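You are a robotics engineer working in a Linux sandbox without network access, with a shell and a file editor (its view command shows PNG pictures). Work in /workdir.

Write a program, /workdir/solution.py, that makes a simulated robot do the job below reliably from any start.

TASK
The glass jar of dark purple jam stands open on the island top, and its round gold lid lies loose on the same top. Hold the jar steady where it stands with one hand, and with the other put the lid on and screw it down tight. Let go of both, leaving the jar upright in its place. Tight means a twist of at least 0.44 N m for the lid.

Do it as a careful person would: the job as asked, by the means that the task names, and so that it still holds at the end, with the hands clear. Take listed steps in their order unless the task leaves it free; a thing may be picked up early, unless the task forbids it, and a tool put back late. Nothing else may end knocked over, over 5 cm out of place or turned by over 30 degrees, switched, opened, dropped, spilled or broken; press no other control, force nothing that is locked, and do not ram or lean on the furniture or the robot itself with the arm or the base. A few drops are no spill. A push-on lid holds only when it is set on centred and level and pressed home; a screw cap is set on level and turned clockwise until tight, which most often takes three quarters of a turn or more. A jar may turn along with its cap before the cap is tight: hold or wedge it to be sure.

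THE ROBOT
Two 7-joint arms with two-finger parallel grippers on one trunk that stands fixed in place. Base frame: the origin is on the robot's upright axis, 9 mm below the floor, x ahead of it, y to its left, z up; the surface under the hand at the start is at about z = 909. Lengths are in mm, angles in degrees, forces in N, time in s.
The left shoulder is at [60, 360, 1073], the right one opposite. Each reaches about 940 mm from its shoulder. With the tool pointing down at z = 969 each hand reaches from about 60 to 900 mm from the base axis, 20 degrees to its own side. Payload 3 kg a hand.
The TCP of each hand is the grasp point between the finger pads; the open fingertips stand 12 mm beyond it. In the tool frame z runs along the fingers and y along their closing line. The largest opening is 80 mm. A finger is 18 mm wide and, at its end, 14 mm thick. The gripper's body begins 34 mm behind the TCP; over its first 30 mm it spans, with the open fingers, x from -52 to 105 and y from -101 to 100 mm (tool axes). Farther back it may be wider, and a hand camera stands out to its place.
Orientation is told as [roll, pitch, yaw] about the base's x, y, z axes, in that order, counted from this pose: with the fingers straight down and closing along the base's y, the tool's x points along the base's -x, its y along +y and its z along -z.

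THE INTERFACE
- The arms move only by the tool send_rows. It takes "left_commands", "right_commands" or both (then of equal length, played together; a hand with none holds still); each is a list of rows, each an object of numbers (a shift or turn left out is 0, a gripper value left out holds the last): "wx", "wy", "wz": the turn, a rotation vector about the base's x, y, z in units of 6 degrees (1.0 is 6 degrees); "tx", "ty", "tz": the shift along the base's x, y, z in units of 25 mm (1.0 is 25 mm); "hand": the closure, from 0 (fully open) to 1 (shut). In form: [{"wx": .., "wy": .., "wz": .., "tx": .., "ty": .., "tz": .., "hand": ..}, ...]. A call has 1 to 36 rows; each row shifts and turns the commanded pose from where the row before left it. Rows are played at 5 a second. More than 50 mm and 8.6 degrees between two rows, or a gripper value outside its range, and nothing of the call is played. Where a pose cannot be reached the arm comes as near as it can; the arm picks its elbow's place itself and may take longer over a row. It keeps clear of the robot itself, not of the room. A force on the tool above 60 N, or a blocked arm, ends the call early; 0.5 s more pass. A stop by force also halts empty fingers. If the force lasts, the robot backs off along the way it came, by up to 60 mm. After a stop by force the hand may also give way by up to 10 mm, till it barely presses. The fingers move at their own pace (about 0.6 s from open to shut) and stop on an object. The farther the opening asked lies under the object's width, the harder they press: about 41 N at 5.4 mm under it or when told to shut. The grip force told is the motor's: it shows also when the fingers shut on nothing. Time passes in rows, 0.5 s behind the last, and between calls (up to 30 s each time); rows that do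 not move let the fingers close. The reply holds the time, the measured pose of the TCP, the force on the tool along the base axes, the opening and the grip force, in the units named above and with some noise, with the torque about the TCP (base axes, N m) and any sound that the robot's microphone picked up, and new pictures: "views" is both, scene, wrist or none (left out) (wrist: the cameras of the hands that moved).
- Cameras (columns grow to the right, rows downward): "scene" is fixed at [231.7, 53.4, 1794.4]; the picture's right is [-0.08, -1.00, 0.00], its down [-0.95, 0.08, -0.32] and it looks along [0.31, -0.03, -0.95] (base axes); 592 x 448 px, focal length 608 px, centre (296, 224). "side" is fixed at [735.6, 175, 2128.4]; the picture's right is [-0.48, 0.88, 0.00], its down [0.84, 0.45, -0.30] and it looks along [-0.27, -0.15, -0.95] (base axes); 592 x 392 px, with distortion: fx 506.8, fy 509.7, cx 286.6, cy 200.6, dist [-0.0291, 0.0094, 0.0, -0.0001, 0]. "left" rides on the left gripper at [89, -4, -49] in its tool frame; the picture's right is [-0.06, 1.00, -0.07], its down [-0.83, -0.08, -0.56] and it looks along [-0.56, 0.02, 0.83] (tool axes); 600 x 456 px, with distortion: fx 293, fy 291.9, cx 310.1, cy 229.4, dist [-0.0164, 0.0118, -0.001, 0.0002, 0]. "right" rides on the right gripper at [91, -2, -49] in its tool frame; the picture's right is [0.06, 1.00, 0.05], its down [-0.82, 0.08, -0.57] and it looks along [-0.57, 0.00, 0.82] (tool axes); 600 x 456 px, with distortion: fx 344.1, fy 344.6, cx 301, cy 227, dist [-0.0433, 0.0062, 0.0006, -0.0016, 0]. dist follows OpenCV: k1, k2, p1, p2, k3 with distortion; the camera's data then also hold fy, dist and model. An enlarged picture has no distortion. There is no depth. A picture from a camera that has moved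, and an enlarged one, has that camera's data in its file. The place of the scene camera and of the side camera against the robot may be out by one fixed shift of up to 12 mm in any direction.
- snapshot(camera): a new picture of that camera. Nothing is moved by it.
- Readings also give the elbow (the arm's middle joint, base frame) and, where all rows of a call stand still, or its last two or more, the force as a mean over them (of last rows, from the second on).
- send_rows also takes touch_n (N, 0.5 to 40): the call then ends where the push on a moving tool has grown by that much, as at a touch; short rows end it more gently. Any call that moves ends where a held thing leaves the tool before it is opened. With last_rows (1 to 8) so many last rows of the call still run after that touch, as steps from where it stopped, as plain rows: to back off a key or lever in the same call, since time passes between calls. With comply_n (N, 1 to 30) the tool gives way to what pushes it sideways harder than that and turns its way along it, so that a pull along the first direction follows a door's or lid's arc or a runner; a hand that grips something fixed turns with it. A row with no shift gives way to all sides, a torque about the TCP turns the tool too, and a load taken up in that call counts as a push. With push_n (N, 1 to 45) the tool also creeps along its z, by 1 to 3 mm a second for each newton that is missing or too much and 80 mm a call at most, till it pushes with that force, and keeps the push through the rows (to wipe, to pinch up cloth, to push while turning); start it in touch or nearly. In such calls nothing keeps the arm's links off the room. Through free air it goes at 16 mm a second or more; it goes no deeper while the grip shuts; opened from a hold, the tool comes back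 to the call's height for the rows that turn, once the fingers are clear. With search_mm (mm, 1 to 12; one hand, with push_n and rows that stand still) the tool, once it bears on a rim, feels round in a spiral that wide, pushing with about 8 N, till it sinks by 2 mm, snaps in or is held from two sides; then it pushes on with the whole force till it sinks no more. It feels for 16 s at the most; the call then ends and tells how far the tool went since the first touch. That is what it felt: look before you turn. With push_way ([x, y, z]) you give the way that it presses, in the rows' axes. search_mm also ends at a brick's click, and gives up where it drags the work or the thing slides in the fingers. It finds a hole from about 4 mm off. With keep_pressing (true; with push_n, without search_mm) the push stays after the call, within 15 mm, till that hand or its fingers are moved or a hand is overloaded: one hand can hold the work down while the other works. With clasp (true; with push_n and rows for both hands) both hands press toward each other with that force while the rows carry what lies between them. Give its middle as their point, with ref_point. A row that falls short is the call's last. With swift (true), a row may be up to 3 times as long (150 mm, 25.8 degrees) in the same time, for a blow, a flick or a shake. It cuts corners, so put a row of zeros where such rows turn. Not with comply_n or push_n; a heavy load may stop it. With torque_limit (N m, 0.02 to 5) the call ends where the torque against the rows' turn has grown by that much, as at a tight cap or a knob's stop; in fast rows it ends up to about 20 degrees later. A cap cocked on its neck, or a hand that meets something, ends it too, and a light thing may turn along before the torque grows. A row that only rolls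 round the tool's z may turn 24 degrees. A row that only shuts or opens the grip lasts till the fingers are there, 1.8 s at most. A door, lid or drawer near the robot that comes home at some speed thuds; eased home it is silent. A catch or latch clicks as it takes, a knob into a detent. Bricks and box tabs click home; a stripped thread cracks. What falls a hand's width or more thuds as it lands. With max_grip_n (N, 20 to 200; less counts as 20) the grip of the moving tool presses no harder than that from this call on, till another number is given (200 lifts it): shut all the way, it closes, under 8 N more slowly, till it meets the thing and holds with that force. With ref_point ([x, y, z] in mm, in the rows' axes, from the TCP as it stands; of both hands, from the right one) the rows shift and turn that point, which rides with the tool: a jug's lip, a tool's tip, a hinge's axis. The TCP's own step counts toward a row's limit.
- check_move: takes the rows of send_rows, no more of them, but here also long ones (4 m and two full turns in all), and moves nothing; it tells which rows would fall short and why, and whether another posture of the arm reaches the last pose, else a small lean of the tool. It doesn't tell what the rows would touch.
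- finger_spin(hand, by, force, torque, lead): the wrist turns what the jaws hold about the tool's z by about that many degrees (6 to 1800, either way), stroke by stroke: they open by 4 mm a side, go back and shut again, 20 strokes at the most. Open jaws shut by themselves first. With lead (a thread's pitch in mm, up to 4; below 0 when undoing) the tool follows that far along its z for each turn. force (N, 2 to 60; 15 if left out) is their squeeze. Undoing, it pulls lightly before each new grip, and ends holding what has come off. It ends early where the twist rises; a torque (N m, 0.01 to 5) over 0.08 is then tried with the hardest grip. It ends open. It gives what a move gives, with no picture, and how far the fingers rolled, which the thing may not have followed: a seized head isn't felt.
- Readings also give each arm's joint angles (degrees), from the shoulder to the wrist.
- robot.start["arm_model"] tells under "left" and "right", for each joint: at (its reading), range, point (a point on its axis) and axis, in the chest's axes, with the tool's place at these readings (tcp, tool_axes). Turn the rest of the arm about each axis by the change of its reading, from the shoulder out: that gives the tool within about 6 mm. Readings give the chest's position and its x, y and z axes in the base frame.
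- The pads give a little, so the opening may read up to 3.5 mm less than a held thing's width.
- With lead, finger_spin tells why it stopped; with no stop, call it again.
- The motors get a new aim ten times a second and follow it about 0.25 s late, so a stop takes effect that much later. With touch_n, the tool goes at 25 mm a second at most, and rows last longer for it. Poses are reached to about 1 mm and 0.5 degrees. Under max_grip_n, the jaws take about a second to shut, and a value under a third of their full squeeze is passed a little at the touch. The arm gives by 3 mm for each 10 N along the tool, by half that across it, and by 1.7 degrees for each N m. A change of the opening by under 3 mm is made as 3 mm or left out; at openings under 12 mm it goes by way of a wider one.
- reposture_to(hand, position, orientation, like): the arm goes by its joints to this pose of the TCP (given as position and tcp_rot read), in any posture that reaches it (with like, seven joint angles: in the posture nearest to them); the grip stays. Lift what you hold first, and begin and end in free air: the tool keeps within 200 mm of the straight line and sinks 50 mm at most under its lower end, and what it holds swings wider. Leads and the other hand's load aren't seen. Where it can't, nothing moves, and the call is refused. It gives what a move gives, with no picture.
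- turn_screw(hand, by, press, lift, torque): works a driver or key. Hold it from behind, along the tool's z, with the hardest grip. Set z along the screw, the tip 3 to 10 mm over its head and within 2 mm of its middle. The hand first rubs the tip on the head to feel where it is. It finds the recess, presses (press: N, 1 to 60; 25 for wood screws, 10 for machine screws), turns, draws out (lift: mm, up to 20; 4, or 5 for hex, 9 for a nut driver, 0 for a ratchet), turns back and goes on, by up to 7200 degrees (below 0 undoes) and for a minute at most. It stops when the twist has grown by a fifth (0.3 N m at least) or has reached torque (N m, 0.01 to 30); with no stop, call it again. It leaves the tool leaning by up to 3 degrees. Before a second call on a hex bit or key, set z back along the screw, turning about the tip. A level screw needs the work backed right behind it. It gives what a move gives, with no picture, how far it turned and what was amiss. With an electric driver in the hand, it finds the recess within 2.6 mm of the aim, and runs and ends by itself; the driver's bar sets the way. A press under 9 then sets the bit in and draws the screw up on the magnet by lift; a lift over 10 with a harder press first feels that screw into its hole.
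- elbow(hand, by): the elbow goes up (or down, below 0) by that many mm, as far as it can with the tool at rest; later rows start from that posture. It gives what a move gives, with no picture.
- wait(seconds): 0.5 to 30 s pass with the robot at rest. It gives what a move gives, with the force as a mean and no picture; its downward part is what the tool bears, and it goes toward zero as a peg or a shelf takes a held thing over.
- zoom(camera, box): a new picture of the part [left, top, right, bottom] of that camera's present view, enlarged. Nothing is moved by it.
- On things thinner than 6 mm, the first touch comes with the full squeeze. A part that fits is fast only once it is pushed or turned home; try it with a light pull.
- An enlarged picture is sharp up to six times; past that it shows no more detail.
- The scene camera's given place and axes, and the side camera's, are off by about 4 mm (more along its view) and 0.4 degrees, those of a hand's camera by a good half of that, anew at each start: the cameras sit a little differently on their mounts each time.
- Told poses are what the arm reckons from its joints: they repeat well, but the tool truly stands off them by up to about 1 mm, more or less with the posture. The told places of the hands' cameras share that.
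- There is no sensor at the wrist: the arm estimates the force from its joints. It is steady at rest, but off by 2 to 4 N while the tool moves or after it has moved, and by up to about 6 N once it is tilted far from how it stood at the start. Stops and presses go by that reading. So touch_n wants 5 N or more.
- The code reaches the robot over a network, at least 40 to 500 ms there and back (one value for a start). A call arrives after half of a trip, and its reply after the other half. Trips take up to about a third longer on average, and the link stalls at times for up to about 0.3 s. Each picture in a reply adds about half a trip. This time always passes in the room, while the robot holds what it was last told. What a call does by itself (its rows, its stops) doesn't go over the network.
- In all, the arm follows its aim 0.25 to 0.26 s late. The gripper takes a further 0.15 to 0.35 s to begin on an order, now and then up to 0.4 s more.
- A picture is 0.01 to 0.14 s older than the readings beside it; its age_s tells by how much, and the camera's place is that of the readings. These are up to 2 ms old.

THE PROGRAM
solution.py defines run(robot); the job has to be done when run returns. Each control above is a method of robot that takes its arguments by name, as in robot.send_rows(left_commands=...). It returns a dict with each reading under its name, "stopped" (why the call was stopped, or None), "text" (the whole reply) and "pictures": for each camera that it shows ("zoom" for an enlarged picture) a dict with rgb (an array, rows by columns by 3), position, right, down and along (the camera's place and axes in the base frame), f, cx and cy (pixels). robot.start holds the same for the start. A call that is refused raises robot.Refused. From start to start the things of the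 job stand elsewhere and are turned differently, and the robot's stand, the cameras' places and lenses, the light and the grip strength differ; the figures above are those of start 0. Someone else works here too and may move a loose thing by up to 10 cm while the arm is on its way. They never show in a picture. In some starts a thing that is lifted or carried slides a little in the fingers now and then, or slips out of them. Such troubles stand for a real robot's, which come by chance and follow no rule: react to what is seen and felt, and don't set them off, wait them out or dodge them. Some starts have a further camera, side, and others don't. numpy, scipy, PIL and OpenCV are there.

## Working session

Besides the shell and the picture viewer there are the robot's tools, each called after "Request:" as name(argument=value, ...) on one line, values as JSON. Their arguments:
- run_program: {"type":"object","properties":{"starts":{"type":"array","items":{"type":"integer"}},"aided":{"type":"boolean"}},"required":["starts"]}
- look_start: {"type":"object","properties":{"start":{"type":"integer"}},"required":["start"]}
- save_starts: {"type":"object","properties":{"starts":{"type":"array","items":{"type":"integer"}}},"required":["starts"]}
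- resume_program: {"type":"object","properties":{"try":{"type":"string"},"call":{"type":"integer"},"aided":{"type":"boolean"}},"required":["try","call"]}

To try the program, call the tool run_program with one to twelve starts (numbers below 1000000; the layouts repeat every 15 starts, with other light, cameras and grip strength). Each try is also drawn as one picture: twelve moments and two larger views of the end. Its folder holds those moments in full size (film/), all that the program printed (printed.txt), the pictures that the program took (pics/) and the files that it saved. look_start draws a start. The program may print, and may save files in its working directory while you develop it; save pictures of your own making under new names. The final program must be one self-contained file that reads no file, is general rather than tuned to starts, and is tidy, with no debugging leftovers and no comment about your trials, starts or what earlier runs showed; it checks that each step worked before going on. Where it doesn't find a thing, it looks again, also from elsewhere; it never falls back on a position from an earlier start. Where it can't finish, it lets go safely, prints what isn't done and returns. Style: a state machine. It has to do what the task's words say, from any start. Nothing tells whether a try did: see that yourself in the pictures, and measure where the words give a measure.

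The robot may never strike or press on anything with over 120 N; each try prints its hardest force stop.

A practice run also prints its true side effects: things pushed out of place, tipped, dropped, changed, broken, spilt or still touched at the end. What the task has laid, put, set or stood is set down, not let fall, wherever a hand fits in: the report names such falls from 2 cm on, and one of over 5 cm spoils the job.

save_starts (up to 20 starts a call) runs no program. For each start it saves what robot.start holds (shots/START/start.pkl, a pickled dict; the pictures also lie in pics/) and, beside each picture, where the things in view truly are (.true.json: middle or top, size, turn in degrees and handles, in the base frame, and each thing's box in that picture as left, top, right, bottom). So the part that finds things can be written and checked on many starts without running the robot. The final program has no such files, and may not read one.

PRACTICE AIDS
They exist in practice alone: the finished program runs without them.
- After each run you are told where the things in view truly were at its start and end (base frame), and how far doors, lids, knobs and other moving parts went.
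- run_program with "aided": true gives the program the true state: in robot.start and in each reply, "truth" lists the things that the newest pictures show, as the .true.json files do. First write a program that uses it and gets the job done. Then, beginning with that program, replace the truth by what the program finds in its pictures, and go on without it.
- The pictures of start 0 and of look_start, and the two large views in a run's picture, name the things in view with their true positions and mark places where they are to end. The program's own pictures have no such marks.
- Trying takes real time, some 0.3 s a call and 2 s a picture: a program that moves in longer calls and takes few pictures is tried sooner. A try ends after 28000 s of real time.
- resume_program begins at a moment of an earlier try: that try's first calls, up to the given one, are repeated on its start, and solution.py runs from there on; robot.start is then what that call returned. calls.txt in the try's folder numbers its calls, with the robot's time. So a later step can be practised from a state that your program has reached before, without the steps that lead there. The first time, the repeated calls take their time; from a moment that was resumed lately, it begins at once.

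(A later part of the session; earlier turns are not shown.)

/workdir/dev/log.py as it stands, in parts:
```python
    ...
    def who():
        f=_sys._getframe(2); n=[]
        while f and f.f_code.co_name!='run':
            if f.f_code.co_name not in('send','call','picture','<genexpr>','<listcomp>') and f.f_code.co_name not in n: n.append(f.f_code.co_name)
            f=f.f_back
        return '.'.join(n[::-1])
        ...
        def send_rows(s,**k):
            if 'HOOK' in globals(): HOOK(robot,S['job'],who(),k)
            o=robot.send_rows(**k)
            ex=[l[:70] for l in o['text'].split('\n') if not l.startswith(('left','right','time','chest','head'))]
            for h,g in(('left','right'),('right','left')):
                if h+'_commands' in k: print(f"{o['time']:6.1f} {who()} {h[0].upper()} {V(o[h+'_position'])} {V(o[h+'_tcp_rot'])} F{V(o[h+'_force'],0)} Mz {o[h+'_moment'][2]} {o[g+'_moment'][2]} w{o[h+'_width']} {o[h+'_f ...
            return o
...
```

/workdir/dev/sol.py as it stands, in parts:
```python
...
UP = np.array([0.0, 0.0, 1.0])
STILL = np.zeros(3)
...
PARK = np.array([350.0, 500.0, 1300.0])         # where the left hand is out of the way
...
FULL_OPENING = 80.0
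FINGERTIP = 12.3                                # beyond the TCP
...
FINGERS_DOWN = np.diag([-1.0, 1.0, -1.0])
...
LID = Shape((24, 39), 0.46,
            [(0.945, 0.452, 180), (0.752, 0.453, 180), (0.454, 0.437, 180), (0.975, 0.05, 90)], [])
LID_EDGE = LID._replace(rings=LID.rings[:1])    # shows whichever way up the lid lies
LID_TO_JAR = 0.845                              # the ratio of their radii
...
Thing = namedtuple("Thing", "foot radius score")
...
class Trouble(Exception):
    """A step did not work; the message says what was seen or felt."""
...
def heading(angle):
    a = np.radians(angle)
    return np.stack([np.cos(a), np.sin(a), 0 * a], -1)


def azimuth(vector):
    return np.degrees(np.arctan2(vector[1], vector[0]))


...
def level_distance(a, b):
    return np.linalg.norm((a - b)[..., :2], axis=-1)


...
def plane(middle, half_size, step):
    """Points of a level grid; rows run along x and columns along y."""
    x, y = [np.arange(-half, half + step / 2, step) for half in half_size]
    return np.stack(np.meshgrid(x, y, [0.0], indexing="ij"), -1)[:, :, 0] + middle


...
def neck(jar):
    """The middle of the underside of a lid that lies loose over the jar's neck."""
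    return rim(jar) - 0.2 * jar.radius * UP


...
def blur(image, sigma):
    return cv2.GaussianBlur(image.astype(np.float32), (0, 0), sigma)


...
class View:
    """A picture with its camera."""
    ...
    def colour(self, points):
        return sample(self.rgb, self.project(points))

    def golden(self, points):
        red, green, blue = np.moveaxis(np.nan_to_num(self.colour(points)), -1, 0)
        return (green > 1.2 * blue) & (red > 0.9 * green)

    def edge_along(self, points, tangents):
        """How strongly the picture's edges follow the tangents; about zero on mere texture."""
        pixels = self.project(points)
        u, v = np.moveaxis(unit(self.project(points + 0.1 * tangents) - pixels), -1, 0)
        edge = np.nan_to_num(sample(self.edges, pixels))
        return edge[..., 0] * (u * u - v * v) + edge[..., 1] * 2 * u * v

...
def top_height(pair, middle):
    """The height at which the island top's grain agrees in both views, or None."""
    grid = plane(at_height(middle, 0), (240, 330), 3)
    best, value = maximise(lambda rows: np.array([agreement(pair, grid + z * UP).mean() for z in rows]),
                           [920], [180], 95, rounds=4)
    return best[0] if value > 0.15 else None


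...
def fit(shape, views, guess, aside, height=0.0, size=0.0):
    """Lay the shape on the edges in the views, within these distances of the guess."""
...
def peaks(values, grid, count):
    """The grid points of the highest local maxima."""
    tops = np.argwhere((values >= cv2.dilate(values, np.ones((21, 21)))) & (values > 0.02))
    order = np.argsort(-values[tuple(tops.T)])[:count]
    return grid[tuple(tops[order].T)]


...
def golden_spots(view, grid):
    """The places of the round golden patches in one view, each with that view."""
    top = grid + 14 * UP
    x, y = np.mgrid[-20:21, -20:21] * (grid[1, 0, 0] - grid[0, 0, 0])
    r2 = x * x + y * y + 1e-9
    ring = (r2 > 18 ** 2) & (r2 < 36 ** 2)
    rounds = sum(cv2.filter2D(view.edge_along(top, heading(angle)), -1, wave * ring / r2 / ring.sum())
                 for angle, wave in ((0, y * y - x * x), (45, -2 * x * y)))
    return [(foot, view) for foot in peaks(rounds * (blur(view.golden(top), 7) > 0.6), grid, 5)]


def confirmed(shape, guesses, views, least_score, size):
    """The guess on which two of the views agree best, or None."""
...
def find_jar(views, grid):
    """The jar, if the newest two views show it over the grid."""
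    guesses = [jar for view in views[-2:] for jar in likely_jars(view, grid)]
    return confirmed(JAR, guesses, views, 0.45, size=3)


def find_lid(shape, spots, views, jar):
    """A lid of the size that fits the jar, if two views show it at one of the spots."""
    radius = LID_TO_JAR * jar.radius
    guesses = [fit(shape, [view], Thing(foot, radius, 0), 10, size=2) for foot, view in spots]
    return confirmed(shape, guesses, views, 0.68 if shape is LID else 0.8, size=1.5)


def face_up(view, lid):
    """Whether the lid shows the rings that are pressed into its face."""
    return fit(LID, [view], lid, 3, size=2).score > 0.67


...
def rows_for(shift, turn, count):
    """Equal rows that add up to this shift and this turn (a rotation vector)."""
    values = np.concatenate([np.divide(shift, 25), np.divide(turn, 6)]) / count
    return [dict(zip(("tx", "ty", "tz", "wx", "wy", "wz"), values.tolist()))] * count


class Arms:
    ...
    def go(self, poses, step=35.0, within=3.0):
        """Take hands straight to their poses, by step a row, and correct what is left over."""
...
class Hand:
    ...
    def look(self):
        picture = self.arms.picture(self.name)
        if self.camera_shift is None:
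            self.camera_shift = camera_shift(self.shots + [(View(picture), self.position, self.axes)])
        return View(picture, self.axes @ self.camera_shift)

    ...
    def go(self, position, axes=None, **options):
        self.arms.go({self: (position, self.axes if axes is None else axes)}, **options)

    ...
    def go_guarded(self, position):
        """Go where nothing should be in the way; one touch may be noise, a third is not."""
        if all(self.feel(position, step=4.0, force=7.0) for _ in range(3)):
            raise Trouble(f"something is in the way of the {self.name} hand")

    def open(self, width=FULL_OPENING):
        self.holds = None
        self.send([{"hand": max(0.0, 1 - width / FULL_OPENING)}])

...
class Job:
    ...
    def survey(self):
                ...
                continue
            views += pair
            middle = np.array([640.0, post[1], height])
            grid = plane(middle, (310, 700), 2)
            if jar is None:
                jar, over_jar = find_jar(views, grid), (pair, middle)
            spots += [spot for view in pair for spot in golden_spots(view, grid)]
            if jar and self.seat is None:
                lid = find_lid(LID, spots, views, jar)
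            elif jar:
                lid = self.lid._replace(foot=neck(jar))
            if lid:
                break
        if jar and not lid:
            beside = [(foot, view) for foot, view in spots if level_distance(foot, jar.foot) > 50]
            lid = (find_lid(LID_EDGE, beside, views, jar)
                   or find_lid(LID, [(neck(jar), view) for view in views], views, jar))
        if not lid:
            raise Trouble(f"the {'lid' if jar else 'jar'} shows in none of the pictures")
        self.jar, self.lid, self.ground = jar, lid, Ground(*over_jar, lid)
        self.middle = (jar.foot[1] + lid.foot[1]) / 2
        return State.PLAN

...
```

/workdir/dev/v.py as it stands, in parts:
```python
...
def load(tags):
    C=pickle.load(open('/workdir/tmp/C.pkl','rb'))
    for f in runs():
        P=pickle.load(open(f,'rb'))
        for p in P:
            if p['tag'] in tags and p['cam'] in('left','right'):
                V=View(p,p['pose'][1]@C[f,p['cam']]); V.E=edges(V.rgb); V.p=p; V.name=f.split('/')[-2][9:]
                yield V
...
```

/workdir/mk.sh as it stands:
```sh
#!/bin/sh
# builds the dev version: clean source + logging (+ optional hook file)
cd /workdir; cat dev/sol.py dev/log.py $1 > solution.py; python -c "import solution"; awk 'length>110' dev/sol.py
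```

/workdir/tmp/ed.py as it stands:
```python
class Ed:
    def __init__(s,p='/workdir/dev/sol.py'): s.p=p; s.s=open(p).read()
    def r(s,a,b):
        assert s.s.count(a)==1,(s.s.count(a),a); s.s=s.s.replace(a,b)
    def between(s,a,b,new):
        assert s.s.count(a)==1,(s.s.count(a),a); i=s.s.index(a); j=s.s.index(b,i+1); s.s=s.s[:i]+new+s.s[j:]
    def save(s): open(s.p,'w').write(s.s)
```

View /workdir/tmp/a.jpg

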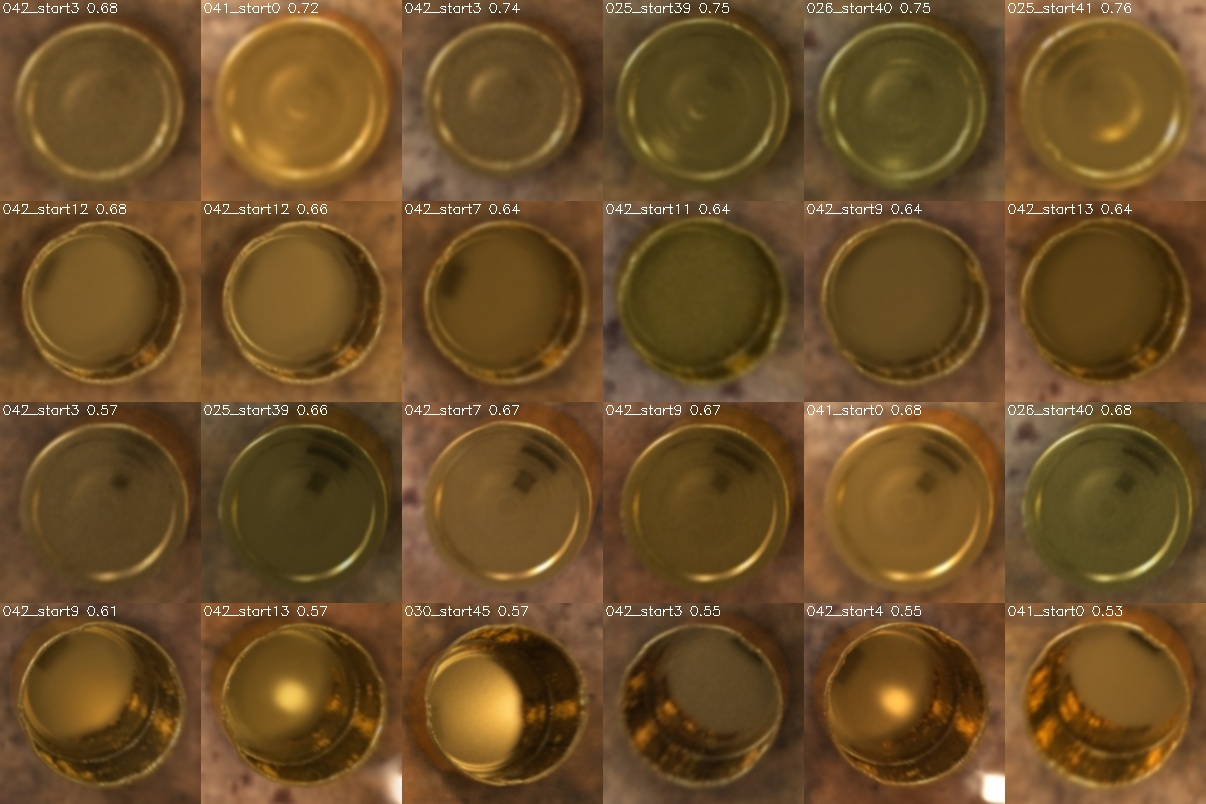

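```bash
cd /workdir && cat > tmp/u4.py <<'E'
import pickle,sys,cv2,glob,numpy as np
sys.path.insert(0,'dev')
from sol import *
D=pickle.load(open('tmp/D.pkl','rb'))
R={}
for a,b in zip(D,D[1:]):
    if not(a['high'] and not b['high'] and a['d']==b['d'] and a['i']+1==b['i']): continue
    g=a['g']._replace(foot=a['g'].foot+[3,-3,4])
    l1=fit(LID,[a['v']],g,16,size=3); lid=fit(LID,[a['v'],b['v']],l1,8,height=14,size=2)
    v=b['v']
    away=azimuth(lid.foot-v.place); mid=lid.foot+LID.height*lid.radius*UP
    fan=lid.radius*np.linspace(.45,.8,8)[:,None,None]*heading(away+np.arange(-60,61,5))
    far,near=[np.log(v.colour(mid+s*fan)) for s in(1,-.8)]
    f=np.nanmedian(far,(0,1))-np.nanmedian(near,(0,1))
    rough=np.nanmedian(np.abs(np.diff(far[...,1],axis=1)))
    R.setdefault(a['dn'],[]).append([f[1],f[0]-f[1],f[0]-f[2],rough,l1.score,*[fit(S,[x['v']],lid,1,size=S is LID_EDGE).score for S in(LID,LID_EDGE) for x in(a,b)],level_distance(lid.foot,a['g'].foot),lid.foot[2]-a['g'].foot[2],lid.radius-a['g'].radius])
np.set_printoptions(linewidth=200,suppress=True)
for k,a in R.items(): print(k,len(a),'bright r-g r-b rough | l1 LIDhi LIDlo EDGEhi EDGElo | dxy dz dr\n',np.percentile(a,[0,10,50,90,100],axis=0).round(2))
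E
python tmp/u4.py
```

```text
False 60 bright r-g r-b rough | l1 LIDhi LIDlo EDGEhi EDGElo | dxy dz dr
 [[-0.03 -0.09 -0.24  0.01  0.68  0.68  0.57  0.93  0.8   0.17 -5.35 -0.08]
 [ 0.   -0.05 -0.15  0.01  0.76  0.76  0.72  0.97  0.95  0.68 -3.45  0.19]
 [ 0.12 -0.01 -0.06  0.02  0.87  0.87  0.96  1.    0.99  1.3  -1.47  0.47]
 [ 0.3   0.   -0.02  0.03  0.93  0.92  0.98  1.    1.    2.59 -0.37  0.72]
 [ 0.52  0.01 -0.    0.04  0.96  0.95  0.99  1.    1.    4.45  0.74  1.41]]
True 17 bright r-g r-b rough | l1 LIDhi LIDlo EDGEhi EDGElo | dxy dz dr
 [[-1.4   0.03  0.22  0.06  0.56  0.56  0.39  0.95  0.95  0.11 -2.69 -0.69]
 [-1.01  0.07  0.35  0.07  0.59  0.58  0.45  0.98  0.98  0.47 -1.33 -0.63]
 [-0.75  0.12  0.61  0.08  0.63  0.62  0.49  1.    1.    1.14 -0.49 -0.16]
 [-0.56  0.17  0.79  0.1   0.67  0.65  0.56  1.    1.    1.97  1.28  0.43]
 [-0.53  0.2   1.12  0.12  0.68  0.66  0.61  1.    1.    2.28  2.32  0.54]]
```

```bash
cd /workdir && PYTHONPATH=tmp python - <<'E'
from ed import Ed
e=Ed()
e.between('def face_up(','# ---------------------------------------------------------------- moving','''def hollow_side_up(view, lid):
    """Seen aslant, an upturned lid shows its inner wall as a dark crescent on the far side."""
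    away = heading(azimuth(lid.foot - view.place) + np.arange(-60, 61, 5))
    fan = np.linspace(0.45, 0.8, 8)[:, None, None] * away
    far, near = [np.nanmedian(view.colour(lid.foot + lid.radius * (side * fan + LID.height * UP))[..., 2])
                 for side in (1, -0.8)]
    return far < 0.67 * near


''')
e.between('''        lid = fit(LID_EDGE, views, self.lid, 16, size=2)''','''        lowest = FINGERTIP''','''        lid = fit(LID, views, self.lid, 16, size=3)
        if lid.score > 0.45:
            hand.go_guarded(lid.foot + 55 * UP)
            views.append(hand.look())
            lid = fit(LID, views, lid, 8, height=14, size=2)
        if len(views) < 2 or min(fit(LID_EDGE, [view], lid, 1, size=1).score for view in views) < 0.65:
            raise Trouble("the lid is no longer where it was seen")
        self.upturned = hollow_side_up(views[-1], lid)
''')
e.r("self.lid = fit(shape, views, lid._replace(","self.lid = fit(LID, views, lid._replace(")
e.r('''        self.go(PARK * [1, self.side, 1], FINGERS_DOWN)
''','''        self.go(PARK * [1, self.side, 1], FINGERS_DOWN)
        if self.holds is None and self.width < FULL_OPENING - 2:
            self.open()
''')
e.save()
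E
cat > tmp/u5.py <<'E'
import pickle,sys,cv2,glob,re,numpy as np
sys.path.insert(0,'dev')
from sol import *
from multiprocessing import Pool
cv2.setNumThreads(1)
def one(d):
    Q=pickle.load(open(d+'/Q.pkl','rb')); out=[]
    sh={c:[q.get('shift') for q in Q if q['cam']==c][-1] for c in('left','right')}
    i=0
    while i<len(Q):
        j=i
        while j<len(Q) and 'survey' in Q[j]['tag']: j+=1
        if j>i and j<len(Q) and 'pick_up' in Q[j]['tag'] and 'lid' in Q[j]['truth']:
            T=Q[j]['truth']['lid']; c=np.array(T['centre']); views=[];spots=[];jar=None
            for k in range(i,j,2):
                pair=[View(p,p['pose'][1]@sh[p['cam']]) for p in Q[k:k+2]]; post=(Q[k]['pose'][0]+Q[k+1]['pose'][0])/2
                h=top_height(pair,post+[280,0,0]); views+=pair; grid=plane(np.array([640,post[1],h]),(310,700),2)
                jar=jar or find_jar(views,grid); spots+=[s for v in pair for s in golden_spots(v,grid)]
            t=[s for s in spots if level_distance(s[0],c)<25]; f=[s for s in spots if level_distance(s[0],c)>=40 and level_distance(s[0],jar.foot)>50]
            def sc(shape,sp):
                r=confirmed(shape,[fit(shape,[v],Thing(ft,LID_TO_JAR*jar.radius,0),10,size=2) for ft,v in sp],views,0,1.5); return r.score if r else 0
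            out.append((d,T['tilt']>90,[sc(S,x) for S in(LID,LID_EDGE) for x in(t,f)]+[LID_TO_JAR*jar.radius-np.mean(T['size'][:2])/2]))
        i=j+1
    return out
if __name__=='__main__':
    R=sum(Pool(4).map(one,sorted(glob.glob('runs/02[56]_*')+glob.glob('runs/04[12]_*'))),[])
    for dn in(0,1):
        a=[r[2] for r in R if r[1]==dn]; print(dn,len(a),'LID true false EDGE true false dr\n',np.percentile(a,[0,10,50,90,100],axis=0).round(2))
    print([(r[0],np.round(r[2],2)) for r in R if r[2][3]>.8 or r[2][1]>.63])
E
nproc; time python tmp/u5.py
```

```text
2
0 60 LID true false EDGE true false dr
 [[ 0.69  0.38  0.72  0.45 -1.55]
 [ 0.74  0.43  0.93  0.52 -1.06]
 [ 0.8   0.57  0.97  0.65 -0.25]
 [ 0.85  0.62  1.    0.79  0.22]
 [ 0.89  0.77  1.    0.86  0.53]]
1 17 LID true false EDGE true false dr
 [[ 0.67  0.43  0.93  0.52 -1.47]
 [ 0.68  0.49  0.97  0.55 -0.95]
 [ 0.7   0.59  0.99  0.7  -0.07]
 [ 0.73  0.68  1.    0.81  0.29]
 [ 0.76  0.71  1.    0.83  0.36]]
[('runs/025_start26', array([0.85, 0.68, 0.93, 0.85, 0.22])), ('runs/026_start43', array([0.74, 0.65, 0.98, 0.86, 0.29])), ('runs/026_start45', array([ 0.68,  0.71,  1.  ,  0.78, -1.47])), ('runs/026_start48', array([0.75, 0.57, 0.98, 0.85, 0.38])), ('runs/041_start1', array([ 0.77,  0.77,  0.88,  0.83, -0.44])), ('runs/041_start1', array([ 0.72,  0.62,  0.98,  0.83, -0.61])), ('runs/042_start13', array([ 0.78,  0.62,  0.99,  0.85, -0.13])), ('runs/042_start13', array([ 0.72,  0.67,  1.  ,  0.83, -0.01])), ('runs/042_start13', array([ 0.77,  0.64,  0.97,  0.79, -0.19])), ('runs/042_start2', array([ 0.73,  0.69,  1.  ,  0.78, -0.15]))]
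real	3m13.822s
user	6m2.238s
sys	0m12.390s
```

```bash
cd /workdir && python - <<'E'
s=open('tmp/u5.py').read()
i=s.index("            def sc("); j=s.index("        i=j+1")
s=s[:i]+'''            for ft,v in spots:
                g=fit(LID,[v],Thing(ft,LID_TO_JAR*jar.radius,0),10,size=2)
                if g.score<=.4: continue
                rk=sorted(views,key=lambda view:-fit(LID,[view],g,8).score)[:2]; th=fit(LID,rk,g,8,height=8,size=1.5)
                if th.score<.55: continue
                e=fit(LID_EDGE,rk,th,4,height=5,size=2)
                ims=[w.colour(plane(np.zeros(3),(1.6,1.6),.04)*e.radius+e.foot+.45*e.radius*UP) for w in rk]
                out.append(dict(d=d[5:],i=i,dn=T['tilt']>90,off=level_distance(th.foot,c),th=th,e=e,ims=ims,tojar=level_distance(th.foot,jar.foot)))
'''+s[j:]
s=s[:s.index("    for dn in")].replace('Pool(4)','Pool(2)')+"    pickle.dump(R,open('tmp/R.pkl','wb'))\n"
open('tmp/u6.py','w').write(s)
E
python tmp/u6.py; cat > tmp/u7.py <<'E'
import pickle,sys,cv2,numpy as np
sys.path.insert(0,'dev')
from sol import *
R=pickle.load(open('tmp/R.pkl','rb'))
F=sorted([r for r in R if r['off']>16],key=lambda r:-r['th'].score-r['e'].score)[:18]
best={}
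for r in R:
    if r['off']<=16 and r['th'].score+r['e'].score>best.get((r['d'],r['i']),(0,))[0]: best[r['d'],r['i']]=(r['th'].score+r['e'].score,r)
T=[x[1] for x in sorted(best.values(),key=lambda x:x[0])][:12]
ims=[]
for r in F+T:
    im=cv2.resize(np.nan_to_num(np.hstack(r['ims'])).clip(0,255).astype(np.uint8),(220,110))
    cv2.putText(im,f"{r['d']} {r['th'].score:.2f} {r['e'].score:.2f}",(2,10),0,.4,(255,255,255)); cv2.putText(im,f"{r['th'].foot[:2].round()} {r['off']:.0f}",(2,105),0,.4,(255,255,255)); ims.append(im)
cv2.imwrite('tmp/a.jpg',np.vstack([np.hstack(ims[i:i+6]) for i in range(0,30,6)])[...,::-1])
E
python tmp/u7.py
```

```text
(no output)
```

View /workdir/tmp/a.jpg

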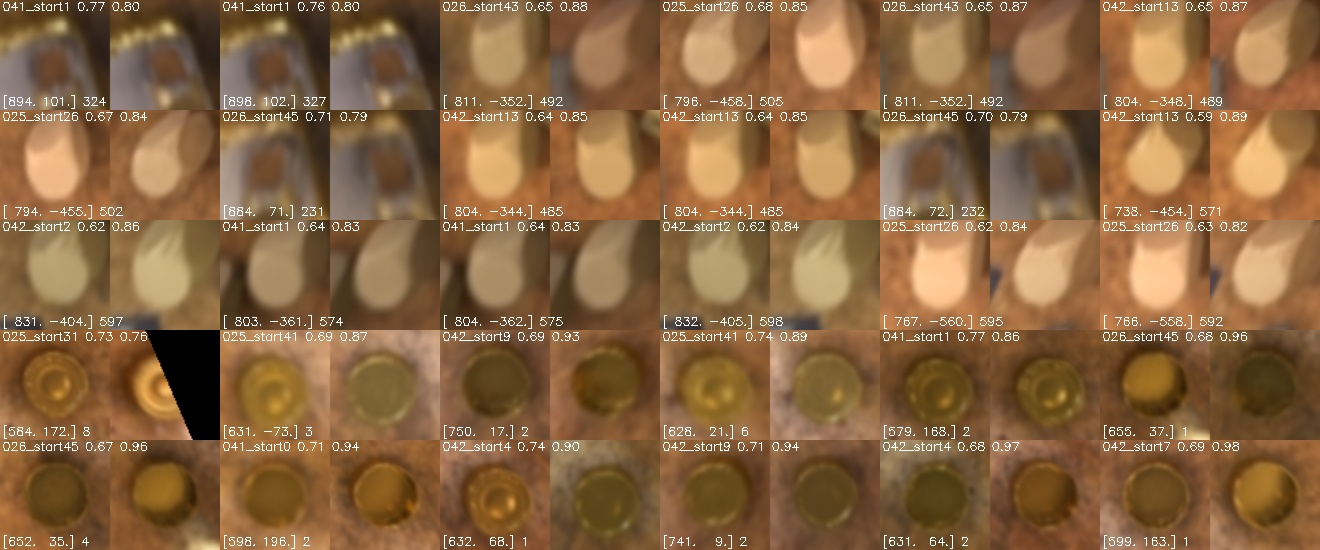

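```bash
cd /workdir && cat > tmp/u8.py <<'E'
import pickle,sys,cv2,numpy as np,warnings
warnings.simplefilter('ignore')
sys.path.insert(0,'dev')
from sol import *
R=pickle.load(open('tmp/R.pkl','rb'))
x,y=np.mgrid[-40:41,-40:41]*.04; rr=np.hypot(x,y)
def f(r):
    o=[]
    for im in r['ims']:
        L=np.log(im); Y=2*L[...,1]-L[...,0]-L[...,2]; G=L[...,1]-L[...,2]
        o.append([np.nanmedian(Y[rr<.8]),np.nanmedian(Y[rr<.8])-np.nanmedian(Y[rr>1.3]),np.nanmedian(G[rr<.8]),np.nanmedian(G[rr<.8])-np.nanmedian(G[rr>1.3])])
    return np.mean(o,0)
for name,S in(('true',[r for r in R if r['off']<=12]),('false',[r for r in R if r['off']>30])):
    print(name,len(S),'Y dY G dG\n',np.nanpercentile([f(r) for r in S],[0,2,10,50,90,98,100],axis=0).round(2))
print([(r['d'],r['th'].foot.round(),round(r['th'].score,2),f(r).round(2)) for r in R if r['off']>30 and f(r)[1]>.15][:8])
E
python tmp/u8.py
```

```text
true 178 Y dY G dG
 [[0.41 0.27 0.74 0.17]
 [0.45 0.28 0.77 0.19]
 [0.53 0.42 0.82 0.34]
 [0.68 0.57 0.97 0.53]
 [0.81 0.76 1.11 0.68]
 [0.89 0.83 1.15 0.78]
 [0.93 0.85 1.18 0.84]]
false 132 Y dY G dG
 [[-0.11 -0.22  0.16 -0.36]
 [-0.03 -0.19  0.22 -0.24]
 [-0.   -0.14  0.26 -0.2 ]
 [ 0.08 -0.01  0.31 -0.11]
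 [ 0.22  0.12  0.43 -0.01]
 [ 0.44  0.28  0.83  0.41]
 [ 0.47  0.3   0.88  0.44]]
[('026_start45', array([ 906., -386.,  901.]), 0.58, array([0.44, 0.3 , 0.88, 0.44], dtype=float32)), ('026_start45', array([936.,  84., 901.]), 0.56, array([0.23, 0.28, 0.51, 0.37], dtype=float32)), ('026_start45', array([ 907., -388.,  900.]), 0.6, array([0.47, 0.3 , 0.88, 0.44], dtype=float32)), ('026_start45', array([941.,  90., 899.]), 0.61, array([0.23, 0.28, 0.51, 0.37], dtype=float32)), ('026_start45', array([932.,  84., 904.]), 0.56, array([0.23, 0.28, 0.51, 0.37], dtype=float32)), ('026_start45', array([ 906., -388.,  900.]), 0.57, array([0.44, 0.28, 0.83, 0.41], dtype=float32)), ('026_start45', array([940.,  70., 910.]), 0.67, array([0.18, 0.24, 0.46, 0.36], dtype=float32)), ('026_start45', array([ 905., -386.,  901.]), 0.58, array([0.45, 0.29, 0.84, 0.42], dtype=float32))]
```

```bash
cd /workdir && PYTHONPATH=tmp python - <<'E'
from ed import Ed
e=Ed()
e.between('    def golden(self, points):','    def edge_along(self','''    def golden(self, points):
        """Whether the points are clearly yellower than the picture as a whole."""
        here, usual = [np.log(rgb) @ [-1, 2, -1] for rgb in (self.colour(points), self.rgb[::8, ::8])]
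        return here > np.median(usual) + 0.18

''')
e.r("def find_lid(shape, spots, views, jar):","def find_lid(spots, views, jar, least_score=0.67):")
e.r("fit(shape, [view], Thing(foot, radius, 0), 10, size=2)","fit(LID, [view], Thing(foot, radius, 0), 10, size=2)")
e.r("confirmed(shape, guesses, views, 0.68 if shape is LID else 0.8, size=1.5)","confirmed(LID, guesses, views, least_score, size=1.5)")
e.r("lid = find_lid(LID, spots, views, jar)","lid = find_lid(spots, views, jar)")
e.between("            beside = [(foot","        if not lid:\n            raise","""            lid = (find_lid(spots, views, jar, least_score=0.6)
                   or find_lid([(neck(jar), view) for view in views], views, jar))
""")
e.r("(blur(view.golden(top), 7) > 0.6)","(blur(view.golden(top), 7) > 0.5)")
e.save()
s=open('tmp/u5.py').read()
s=s.replace("for S in(LID,LID_EDGE) for x in(t,f)]+[","for S in(LID,) for x in(t,f)]+[len(t),len(f),").replace(" and level_distance(s[0],jar.foot)>50","").replace("r[2][3]>.8 or r[2][1]>.63","r[2][0]<.69 or r[2][1]>.58").replace('EDGE true false','n true false').replace('Pool(4)','Pool(2)')
open('tmp/u5.py','w').write(s)
E
time python tmp/u5.py
```

```text
0 60 LID true false n true false dr
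 [[ 0.69  0.    2.    0.   -1.55]
 [ 0.74  0.    2.    2.   -1.06]
 [ 0.8   0.38  2.    5.   -0.25]
 [ 0.85  0.57  2.    8.    0.22]
 [ 0.89  0.73  4.   18.    0.53]]
1 17 LID true false n true false dr
 [[ 0.67  0.    2.    0.   -1.47]
 [ 0.68  0.    2.    2.6  -0.95]
 [ 0.7   0.4   2.    8.   -0.07]
 [ 0.73  0.61  4.8  19.8   0.29]
 [ 0.76  0.66 10.   40.    0.36]]
[('runs/025_start41', array([0.69, 0.49, 2.  , 5.  , 0.22])), ('runs/026_start45', array([ 0.67,  0.61, 10.  , 40.  ,  0.36])), ('runs/026_start45', array([ 0.68,  0.61,  6.  , 24.  , -1.47])), ('runs/026_start48', array([0.75, 0.59, 2.  , 4.  , 0.38])), ('runs/041_start1', array([ 0.77,  0.64,  2.  , 18.  , -0.44])), ('runs/042_start12', array([ 0.69,  0.32,  2.  ,  4.  , -0.03])), ('runs/042_start4', array([ 0.68,  0.53,  2.  ,  8.  , -1.23])), ('runs/042_start7', array([ 0.84,  0.68,  2.  ,  8.  , -0.91])), ('runs/042_start7', array([ 0.78,  0.73,  2.  ,  8.  , -0.7 ])), ('runs/042_start7', array([ 0.69,  0.66,  2.  ,  8.  , -0.77])), ('runs/042_start7', array([ 0.81,  0.65,  2.  ,  8.  , -1.06])), ('runs/042_start8', array([ 0.68,  0.  ,  4.  ,  9.  , -0.71])), ('runs/042_start9', array([0.69, 0.32, 2.  , 3.  , 0.27]))]
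real	2m21.291s
user	4m6.337s
sys	0m8.291s
```

```bash
cd /workdir && PYTHONPATH=tmp python - <<'E'
from ed import Ed
e=Ed()
e.between('    def golden(self, points):','    def edge_along(self','''    def yellowness(self, points):
        """How much yellower the points are than the picture as a whole; gold gives about 0.6."""
        here, usual = [np.log(rgb) @ [-1, 2, -1] for rgb in (self.colour(points), self.rgb[::8, ::8])]
        return np.nan_to_num(here - np.median(usual))

''')
e.r('''    return [(foot, view) for foot in peaks(rounds * (blur(view.golden(top), 7) > 0.5), grid, 5)]''',
'''    yellow = view.yellowness(top)
    golden = blur(yellow, 7) > np.maximum(blur(yellow, 30), 0) + 0.12
    return [(foot, view) for foot in peaks(rounds * golden, grid, 5)]''')
e.r("np.mean([view.golden(face) for view in views]) < 0.6","np.median([view.yellowness(face) for view in views]) < 0.2")
e.save()
E
python tmp/u5.py
cat > tmp/u9.py <<'E'
import pickle,sys,cv2,glob,numpy as np
sys.path.insert(0,'dev')
from sol import *
R=[]
for d in sorted(glob.glob('runs/02[56]_*')+glob.glob('runs/04[12]_*')):
    Q=pickle.load(open(d+'/Q.pkl','rb')); p=Q[-1]
    if not p['tag'].startswith('release') or 'lid' not in p['truth']: continue
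    v=View(p,p['pose'][1]@p['shift']); T=p['truth']['lid']
    R.append(np.median(v.yellowness(plane(np.array([*T['centre'][:2],T['foot_top_z'][1]]),(16,16),2))))
print(np.sort(R).round(2))
E
python tmp/u9.py
```

```text
0 60 LID true false n true false dr
 [[ 0.69  0.    2.    0.   -1.55]
 [ 0.74  0.    2.    2.   -1.06]
 [ 0.8   0.38  2.    5.   -0.25]
 [ 0.85  0.57  2.    8.    0.22]
 [ 0.89  0.73  4.   17.    0.53]]
1 17 LID true false n true false dr
 [[ 0.67  0.    2.    0.   -1.47]
 [ 0.68  0.14  2.    1.   -0.95]
 [ 0.7   0.42  2.    5.   -0.07]
 [ 0.73  0.61  4.8  19.8   0.29]
 [ 0.76  0.65 10.   40.    0.36]]
[('runs/025_start41', array([0.69, 0.39, 2.  , 5.  , 0.22])), ('runs/026_start45', array([ 0.67,  0.61, 10.  , 40.  ,  0.36])), ('runs/026_start45', array([ 0.68,  0.61,  6.  , 24.  , -1.47])), ('runs/026_start48', array([0.75, 0.59, 2.  , 5.  , 0.38])), ('runs/041_start1', array([ 0.72,  0.65,  3.  , 17.  , -0.61])), ('runs/042_start12', array([ 0.69,  0.32,  2.  ,  7.  , -0.03])), ('runs/042_start4', array([ 0.68,  0.53,  2.  ,  5.  , -1.23])), ('runs/042_start7', array([ 0.84,  0.68,  2.  ,  5.  , -0.91])), ('runs/042_start7', array([ 0.78,  0.73,  2.  ,  2.  , -0.7 ])), ('runs/042_start7', array([ 0.69,  0.61,  2.  ,  3.  , -0.77])), ('runs/042_start7', array([ 0.81,  0.65,  2.  ,  3.  , -1.06])), ('runs/042_start8', array([ 0.68,  0.  ,  4.  ,  0.  , -0.71])), ('runs/042_start9', array([0.69, 0.48, 2.  , 4.  , 0.27]))]
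[0.11 0.14 0.24 0.31 0.32 0.38 0.43 0.48 0.48 0.48 0.52 0.53 0.53 0.54
 0.57 0.58 0.58 0.63 0.63 0.64 0.64 0.67 0.76 0.8  0.84 0.94]
```

```bash
cd /workdir && PYTHONPATH=tmp python - <<'E'
from ed import Ed
e=Ed()
e.r('''        self.setbacks = []
''','''        self.misses = []                    # places where a close look did not show the lid
        self.setbacks = []
''')
e.r('''            raise Trouble("the lid is no longer where it was seen")''','''            self.misses.append(self.lid.foot)
            raise Trouble("the lid is not where it was seen from afar")''')
e.r('''                lid = find_lid(spots, views, jar)
''','''                fresh = [spot for spot in spots if all(level_distance(spot[0], m) > 45 for m in self.misses)]
                lid = find_lid(fresh, views, jar)
''')
e.r('''        if lid.score < 0.35 or np.median([view.yellowness(face) for view in views]) < 0.2:''','''        if lid.score + np.clip(np.median([view.yellowness(face) for view in views]), -0.4, 0.4) < 0.75:''')
e.save()
E
cat > tmp/h3.py <<'E'

_H=dict(n=0)
def HOOK(robot,job,who,k):
    if who.startswith('seat_lid'):
        _H['n']+=1
        v=int(round(robot.start['left_position'][0]*10))%4
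        c=job.capper.name+'_commands'
        if _H['n']==(2,2,3,2)[v]:
            d=[(0,0,0),(3,1,-14),(-4,5,-10),(0,0,0)][v]
            d=np.array(d,float)+(v==3)*50*heading(job.approach)
            robot.send_rows(**{c:rows_for(d,STILL,4)+[{},{},{'hand':0}]}); print('dropped, variant',v)
_y=View.yellowness
def _y2(s,p):
    r=_y(s,p)
    if r.size<400: print('yellow',np.median(r).round(2))
    return r
View.yellowness=_y2
E
./mk.sh tmp/h3.py; python - <<'E'
import pickle,glob
print({int(d.split('/')[1]):int(round(pickle.load(open(d,'rb'))['left_position'][0]*10))%4 for d in sorted(glob.glob('shots/*/start.pkl'))})
E
```

```text
{0: 0, 1: 3, 10: 3, 11: 0, 12: 0, 13: 1, 14: 3, 15: 3, 16: 2, 17: 3, 18: 2, 19: 1, 2: 2, 20: 0, 21: 3, 22: 3, 23: 1, 24: 1, 25: 0, 26: 1, 27: 1, 28: 1, 29: 3, 3: 0, 30: 3, 31: 2, 32: 1, 33: 3, 34: 2, 35: 1, 36: 1, 37: 3, 38: 2, 39: 0, 4: 2, 5: 2, 6: 1, 7: 3, 8: 3, 9: 2}
```

Request:
run_program(starts=[0,1,2,3,4,6,10,13], aided=true)

```text
start 0: the program ran to its end; ended at 186 s after 103 calls; force stops 0; side effects: none; picture: runs/043_start0/film.png
truly, at the start (base frame, mm): blueberry jam jar middle [493.0, -34.0, 963.0], turned 61.0 degrees; felt pad middle [750.0, -286.0, 911.0], turned -76.0 degrees; lid middle [643.0, 129.0, 917.0], turned -34.0 degrees; felt pad middle [775.0, -263.0, 911.0], turned -2.0 degrees; felt pad backing card middle [782.0, -280.0, 910.0], turned -48.0 degrees; felt pad middle [773.0, -311.0, 911.0], turned -39.0 degrees; felt pad middle [797.0, -288.0, 911.0], turned 35.0 degrees; left island drawer middle [633.0, -63.0, 755.0], slid to 0.0 (shut 0.0, open 329.0)
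truly, at the end (base frame, mm): blueberry jam jar middle [494.0, -32.0, 963.0], turned 56.0 degrees
truly, parts that move: left island drawer slides from 0 (shut) to 329 (open) mm: 0 at the start, 0 to 0 on the way, 0 at the end
dropped, variant 0
SEAT_LID: the lid left the left hand
yellow 0.4
yellow 0.52
The lid went on by 280 degrees, to a twist of about 0.90 N m.

start 1: the program ran to its end; ended at 128 s after 96 calls; force stops 0; side effects: none; picture: runs/043_start1/film.png
truly, at the start (base frame, mm): blueberry jam jar middle [588.0, -295.0, 974.0], turned -60.0 degrees; lid middle [579.0, 185.0, 930.0], turned -123.0 degrees
truly, at the end (base frame, mm): blueberry jam jar middle [587.0, -295.0, 974.0], turned -60.0 degrees; lid middle [581.0, -292.0, 1027.0], turned -61.0 degrees; felt pad middle [793.0, -222.0, 925.0], turned -79.0 degrees; felt pad middle [815.0, -249.0, 925.0], turned -42.0 degrees; felt pad middle [819.0, -201.0, 925.0], turned -5.0 degrees; felt pad backing card middle [826.0, -218.0, 923.0], turned -51.0 degrees; felt pad middle [841.0, -228.0, 925.0], turned 32.0 degrees; bare wooden block middle [804.0, -354.0, 943.0], turned -73.0 degrees; left island drawer middle [666.0, -38.0, 764.0], slid to 0.0 (shut 0.0, open 340.0); bare wooden block middle [840.0, -419.0, 943.0], turned -92.0 degrees; gold wooden block middle [923.0, -309.0, 943.0], turned -105.0 degrees; rhinestone strip middle [812.0, -535.0, 925.0], turned -40.0 degrees; rhinestone strip middle [804.0, -544.0, 925.0], turned -40.0 degrees; gem backing card middle [803.0, -546.0, 923.0], turned -40.0 degrees; rhinestone strip middle [796.0, -554.0, 925.0], turned -40.0 degrees; rhinestone strip middle [788.0, -564.0, 925.0], turned -40.0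 degrees
truly, parts that move: left island drawer slides from 0 (shut) to 340 (open) mm: 0 at the start, 0 to 0 on the way, 0 at the end
dropped, variant 2
SEAT_LID: the lid left the right hand
LIFT_OFF: a hand stays 1 mm and 134 degrees short of its pose
RECOVER: a hand stays 133 mm and 178 degrees short of its pose
RECOVER: a hand stays 133 mm and 178 degrees short of its pose
RECOVER: a hand stays 134 mm and 177 degrees short of its pose
RECOVER: a hand stays 135 mm and 177 degrees short of its pose
RECOVER: a hand stays 137 mm and 177 degrees short of its pose
RECOVER: a hand stays 137 mm and 176 degrees short of its pose
RECOVER: a hand stays 139 mm and 175 degrees short of its pose
GIVE_UP: a hand stays 140 mm and 175 degrees short of its pose
GIVE_UP: a hand stays 142 mm and 174 degrees short of its pose
GIVE_UP: a hand stays 143 mm and 174 degrees short of its pose
Not done: the lid is not screwed down tight (a hand stays 139 mm and 175 degrees short of its pose).

start 2: the program ran to its end; ended at 125 s after 93 calls; force stops 0; side effects: none; picture: runs/043_start2/film.png
truly, at the start (base frame, mm): blueberry jam jar middle [755.0, -102.0, 944.0], turned -129.0 degrees; lid middle [584.0, 142.0, 903.0], turned -82.0 degrees; bare wooden block middle [831.0, -286.0, 915.0], turned -92.0 degrees; felt pad middle [820.0, -174.0, 898.0], turned -83.0 degrees; felt pad middle [840.0, -201.0, 898.0], turned -46.0 degrees; bare wooden block middle [809.0, -391.0, 915.0], turned -148.0 degrees; felt pad middle [847.0, -155.0, 898.0], turned -9.0 degrees; felt pad backing card middle [852.0, -172.0, 897.0], turned -55.0 degrees; felt pad middle [866.0, -183.0, 898.0], turned 28.0 degrees
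truly, at the end (base frame, mm): blueberry jam jar middle [755.0, -103.0, 944.0], turned -129.0 degrees; lid middle [738.0, -64.0, 924.0], turned 12.0 degrees; felt pad middle [820.0, -174.0, 898.0], turned -83.0 degrees; felt pad middle [847.0, -155.0, 898.0], turned -9.0 degrees; felt pad backing card middle [852.0, -172.0, 897.0], turned -55.0 degrees; felt pad middle [840.0, -201.0, 898.0], turned -46.0 degrees; felt pad middle [866.0, -183.0, 898.0], turned 28.0 degrees; bare wooden block middle [831.0, -286.0, 915.0], turned -92.0 degrees; jewelled tray foot middle [906.0, 175.0, 931.0], turned -72.0 degrees; felt pad middle [976.0, 103.0, 913.0], turned 154.0 degrees; felt pad middle [946.0, 186.0, 913.0], turned 117.0 degrees; jewelled tray foot middle [1033.0, -144.0, 931.0], turned -70.0 degrees; small mirror tile middle [920.0, -321.0, 900.0], turned -98.0 degrees; small mirror tile middle [920.0, -321.0, 897.0], turned -95.0 degrees; small mirror tile middle [921.0, -322.0, 898.0], turned -91.0 degrees; felt pad middle [1042.0, -44.0, 913.0], turned -169.0 degrees
truly, parts that move: left island drawer slides from 0 (shut) to 324 (open) mm: 0 at the start, 0 to 0 on the way, 0 at the end
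dropped, variant 2
SEAT_LID: the lid left the right hand
LIFT_OFF: a hand stays 1 mm and 161 degrees short of its pose
RECOVER: a hand stays 129 mm and 206 degrees short of its pose
RECOVER: a hand stays 129 mm and 206 degrees short of its pose
RECOVER: a hand stays 129 mm and 206 degrees short of its pose
RECOVER: a hand stays 129 mm and 206 degrees short of its pose
RECOVER: a hand stays 129 mm and 206 degrees short of its pose
RECOVER: a hand stays 129 mm and 206 degrees short of its pose
RECOVER: a hand stays 129 mm and 206 degrees short of its pose
GIVE_UP: a hand stays 129 mm and 206 degrees short of its pose
GIVE_UP: a hand stays 129 mm and 206 degrees short of its pose
GIVE_UP: a hand stays 129 mm and 206 degrees short of its pose
Not done: the lid is not screwed down tight (a hand stays 129 mm and 206 degrees short of its pose).

start 3: the program ran to its end; ended at 159 s after 89 calls; force stops 0; side effects: none; picture: runs/043_start3/film.png
truly, at the start (base frame, mm): blueberry jam jar middle [687.0, 93.0, 958.0], turned -95.0 degrees; lid middle [568.0, 170.0, 915.0], turned -126.0 degrees; felt pad middle [842.0, -171.0, 910.0], turned -78.0 degrees; felt pad middle [864.0, -197.0, 910.0], turned -41.0 degrees; bare wooden block middle [833.0, -343.0, 927.0], turned -73.0 degrees; felt pad middle [868.0, -150.0, 910.0], turned -4.0 degrees; felt pad backing card middle [874.0, -166.0, 909.0], turned -50.0 degrees; felt pad middle [890.0, -176.0, 910.0], turned 33.0 degrees
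truly, at the end (base frame, mm): blueberry jam jar middle [684.0, 92.0, 958.0], turned -88.0 degrees
truly, parts that move: left island drawer slides from 0 (shut) to 331 (open) mm: 0 at the start, 0 to 0 on the way, 0 at the end
dropped, variant 0
SEAT_LID: the lid left the left hand
yellow 0.32
yellow 0.34
LIFT_OFF: the lid does not turn back
yellow 0.35
yellow 0.29
LIFT_OFF: the lid does not turn back
Not done: the lid is not screwed down tight (the lid does not turn back).

start 4: the program ran to its end; ended at 165 s after 110 calls; force stops 0; side effects: none; picture: runs/043_start4/film.png
truly, at the start (base frame, mm): blueberry jam jar middle [676.0, -191.0, 907.0], turned -158.0 degrees; lid middle [695.0, 58.0, 864.0], turned -49.0 degrees; felt pad middle [669.0, -314.0, 859.0], turned -73.0 degrees; felt pad middle [691.0, -292.0, 859.0], turned 1.0 degrees; felt pad middle [692.0, -337.0, 859.0], turned -36.0 degrees; felt pad backing card middle [699.0, -307.0, 857.0], turned -45.0 degrees; felt pad middle [714.0, -315.0, 859.0], turned 38.0 degrees; bare wooden block middle [712.0, -495.0, 875.0], turned -96.0 degrees; bare wooden block middle [794.0, -358.0, 875.0], turned -74.0 degrees; small mirror tile middle [758.0, -433.0, 860.0], turned -75.0 degrees; jewelled tray foot middle [895.0, 33.0, 890.0], turned -84.0 degrees
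truly, at the end (base frame, mm): blueberry jam jar middle [676.0, -191.0, 907.0], turned -158.0 degrees; lid middle [647.0, -117.0, 864.0], turned 50.0 degrees; felt pad middle [691.0, -292.0, 859.0], turned 1.0 degrees; felt pad backing card middle [699.0, -307.0, 857.0], turned -45.0 degrees; felt pad middle [669.0, -314.0, 859.0], turned -73.0 degrees; felt pad middle [714.0, -315.0, 859.0], turned 38.0 degrees; felt pad middle [692.0, -337.0, 859.0], turned -36.0 degrees; left island drawer middle [647.0, -82.0, 709.0], slid to 0.0 (shut 0.0, open 316.0); bare wooden block middle [794.0, -358.0, 875.0], turned -74.0 degrees; jewelled tray foot middle [895.0, 33.0, 890.0], turned -84.0 degrees; felt pad middle [948.0, -49.0, 873.0], turned 142.0 degrees; small mirror tile middle [758.0, -433.0, 860.0], turned -75.0 degrees; small mirror tile middle [758.0, -433.0, 857.0], turned -72.0 degrees; small mirror tile middle [759.0, -434.0, 859.0], turned -68.0 degrees; felt pad middle [936.0, 36.0, 873.0], turned 105.0 degrees; jewelled tray foot middle [953.0, -296.0, 890.0], turned -82.0 degrees
truly, parts that move: left island drawer slides from 0 (shut) to 316 (open) mm: 0 at the start, 0 to 0 on the way, 0 at the end
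TAKE_LID: the lid left the right hand
dropped, variant 2
SEAT_LID: the lid left the right hand
LIFT_OFF: a hand stays 1 mm and 145 degrees short of its pose
RECOVER: a hand stays 131 mm and 190 degrees short of its pose
RECOVER: a hand stays 131 mm and 190 degrees short of its pose
RECOVER: a hand stays 131 mm and 190 degrees short of its pose
RECOVER: a hand stays 131 mm and 190 degrees short of its pose
RECOVER: a hand stays 131 mm and 190 degrees short of its pose
RECOVER: a hand stays 131 mm and 190 degrees short of its pose
GIVE_UP: a hand stays 131 mm and 190 degrees short of its pose
GIVE_UP: a hand stays 131 mm and 190 degrees short of its pose
GIVE_UP: a hand stays 131 mm and 190 degrees short of its pose
Not done: the lid is not screwed down tight (a hand stays 131 mm and 190 degrees short of its pose).

start 6: the program ran to its end; ended at 150 s after 103 calls; force stops 0; side effects: none; picture: runs/043_start6/film.png
truly, at the start (base frame, mm): blueberry jam jar middle [680.0, -93.0, 925.0], turned -89.0 degrees; lid middle [660.0, 132.0, 885.0], turned -39.0 degrees; felt pad middle [812.0, -206.0, 880.0], turned -88.0 degrees; felt pad middle [829.0, -235.0, 880.0], turned -51.0 degrees; felt pad middle [840.0, -190.0, 880.0], turned -14.0 degrees; felt pad backing card middle [843.0, -207.0, 879.0], turned -60.0 degrees
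truly, at the end (base frame, mm): blueberry jam jar middle [674.0, -93.0, 925.0], turned -87.0 degrees; left island drawer middle [726.0, -17.0, 728.0], slid to 0.0 (shut 0.0, open 321.0); felt pad middle [812.0, -206.0, 880.0], turned -88.0 degrees; felt pad middle [840.0, -190.0, 880.0], turned -14.0 degrees; felt pad backing card middle [843.0, -207.0, 879.0], turned -60.0 degrees; felt pad middle [829.0, -235.0, 880.0], turned -51.0 degrees; lid middle [721.0, -305.0, 885.0], turned -23.0 degrees; felt pad middle [856.0, -219.0, 880.0], turned 23.0 degrees; bare wooden block middle [883.0, -289.0, 897.0], turned -136.0 degrees; jewelled tray foot middle [956.0, 137.0, 912.0], turned -75.0 degrees; felt pad middle [1022.0, 64.0, 895.0], turned 151.0 degrees; gold wooden block middle [1018.0, -276.0, 897.0], turned -51.0 degrees; jewelled tray foot middle [1066.0, -183.0, 912.0], turned -73.0 degrees; bare wooden block middle [887.0, -442.0, 897.0], turned -52.0 degrees; marble tray middle [1090.0, 4.0, 886.0], turned -71.0 degrees
truly, parts that move: left island drawer slides from 0 (shut) to 321 (open) mm: 0 at the start, 0 to 0 on the way, 0 at the end
TAKE_LID: the lid left the right hand
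dropped, variant 1
SEAT_LID: the lid left the right hand
LIFT_OFF: a hand stays 1 mm and 146 degrees short of its pose
RECOVER: a hand stays 131 mm and 191 degrees short of its pose
RECOVER: a hand stays 131 mm and 191 degrees short of its pose
RECOVER: a hand stays 131 mm and 191 degrees short of its pose
RECOVER: a hand stays 131 mm and 191 degrees short of its pose
RECOVER: a hand stays 131 mm and 191 degrees short of its pose
RECOVER: a hand stays 131 mm and 191 degrees short of its pose
GIVE_UP: a hand stays 131 mm and 191 degrees short of its pose
GIVE_UP: a hand stays 131 mm and 191 degrees short of its pose
GIVE_UP: a hand stays 131 mm and 191 degrees short of its pose
Not done: the lid is not screwed down tight (a hand stays 131 mm and 191 degrees short of its pose).

start 10: the program ran to its end; ended at 238 s after 130 calls; force stops 0; side effects: none; picture: runs/043_start10/film.png
truly, at the start (base frame, mm): blueberry jam jar middle [586.0, 1.0, 1004.0], turned -84.0 degrees; lid middle [678.0, 203.0, 959.0], turned -58.0 degrees
truly, at the end (base frame, mm): blueberry jam jar middle [589.0, 1.0, 1004.0], turned -85.0 degrees
truly, parts that move: left island drawer slides from 0 (shut) to 349 (open) mm: 0 at the start, 0 to 0 on the way, 0 at the end
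dropped, variant 3
SEAT_LID: the lid left the left hand
yellow -0.09
yellow -0.03
LIFT_OFF: the lid does not show on the neck
The lid went on by 274 degrees, to a twist of about 1.13 N m.

start 13: the program ran to its end; ended at 234 s after 104 calls; force stops 0; side effects: none; picture: runs/043_start13/film.png
truly, at the start (base frame, mm): blueberry jam jar middle [649.0, -149.0, 898.0], turned 95.0 degrees; lid middle [614.0, 98.0, 857.0], turned -85.0 degrees
truly, at the end (base frame, mm): blueberry jam jar middle [649.0, -148.0, 898.0], turned 94.0 degrees
truly, parts that move: left island drawer slides from 0 (shut) to 313 (open) mm: 0 at the start, 0 to 0 on the way, 0 at the end
dropped, variant 1
SEAT_LID: the lid left the right hand
yellow 0.67
yellow 0.77
The lid went on by 278 degrees, to a twist of about 0.96 N m.
```

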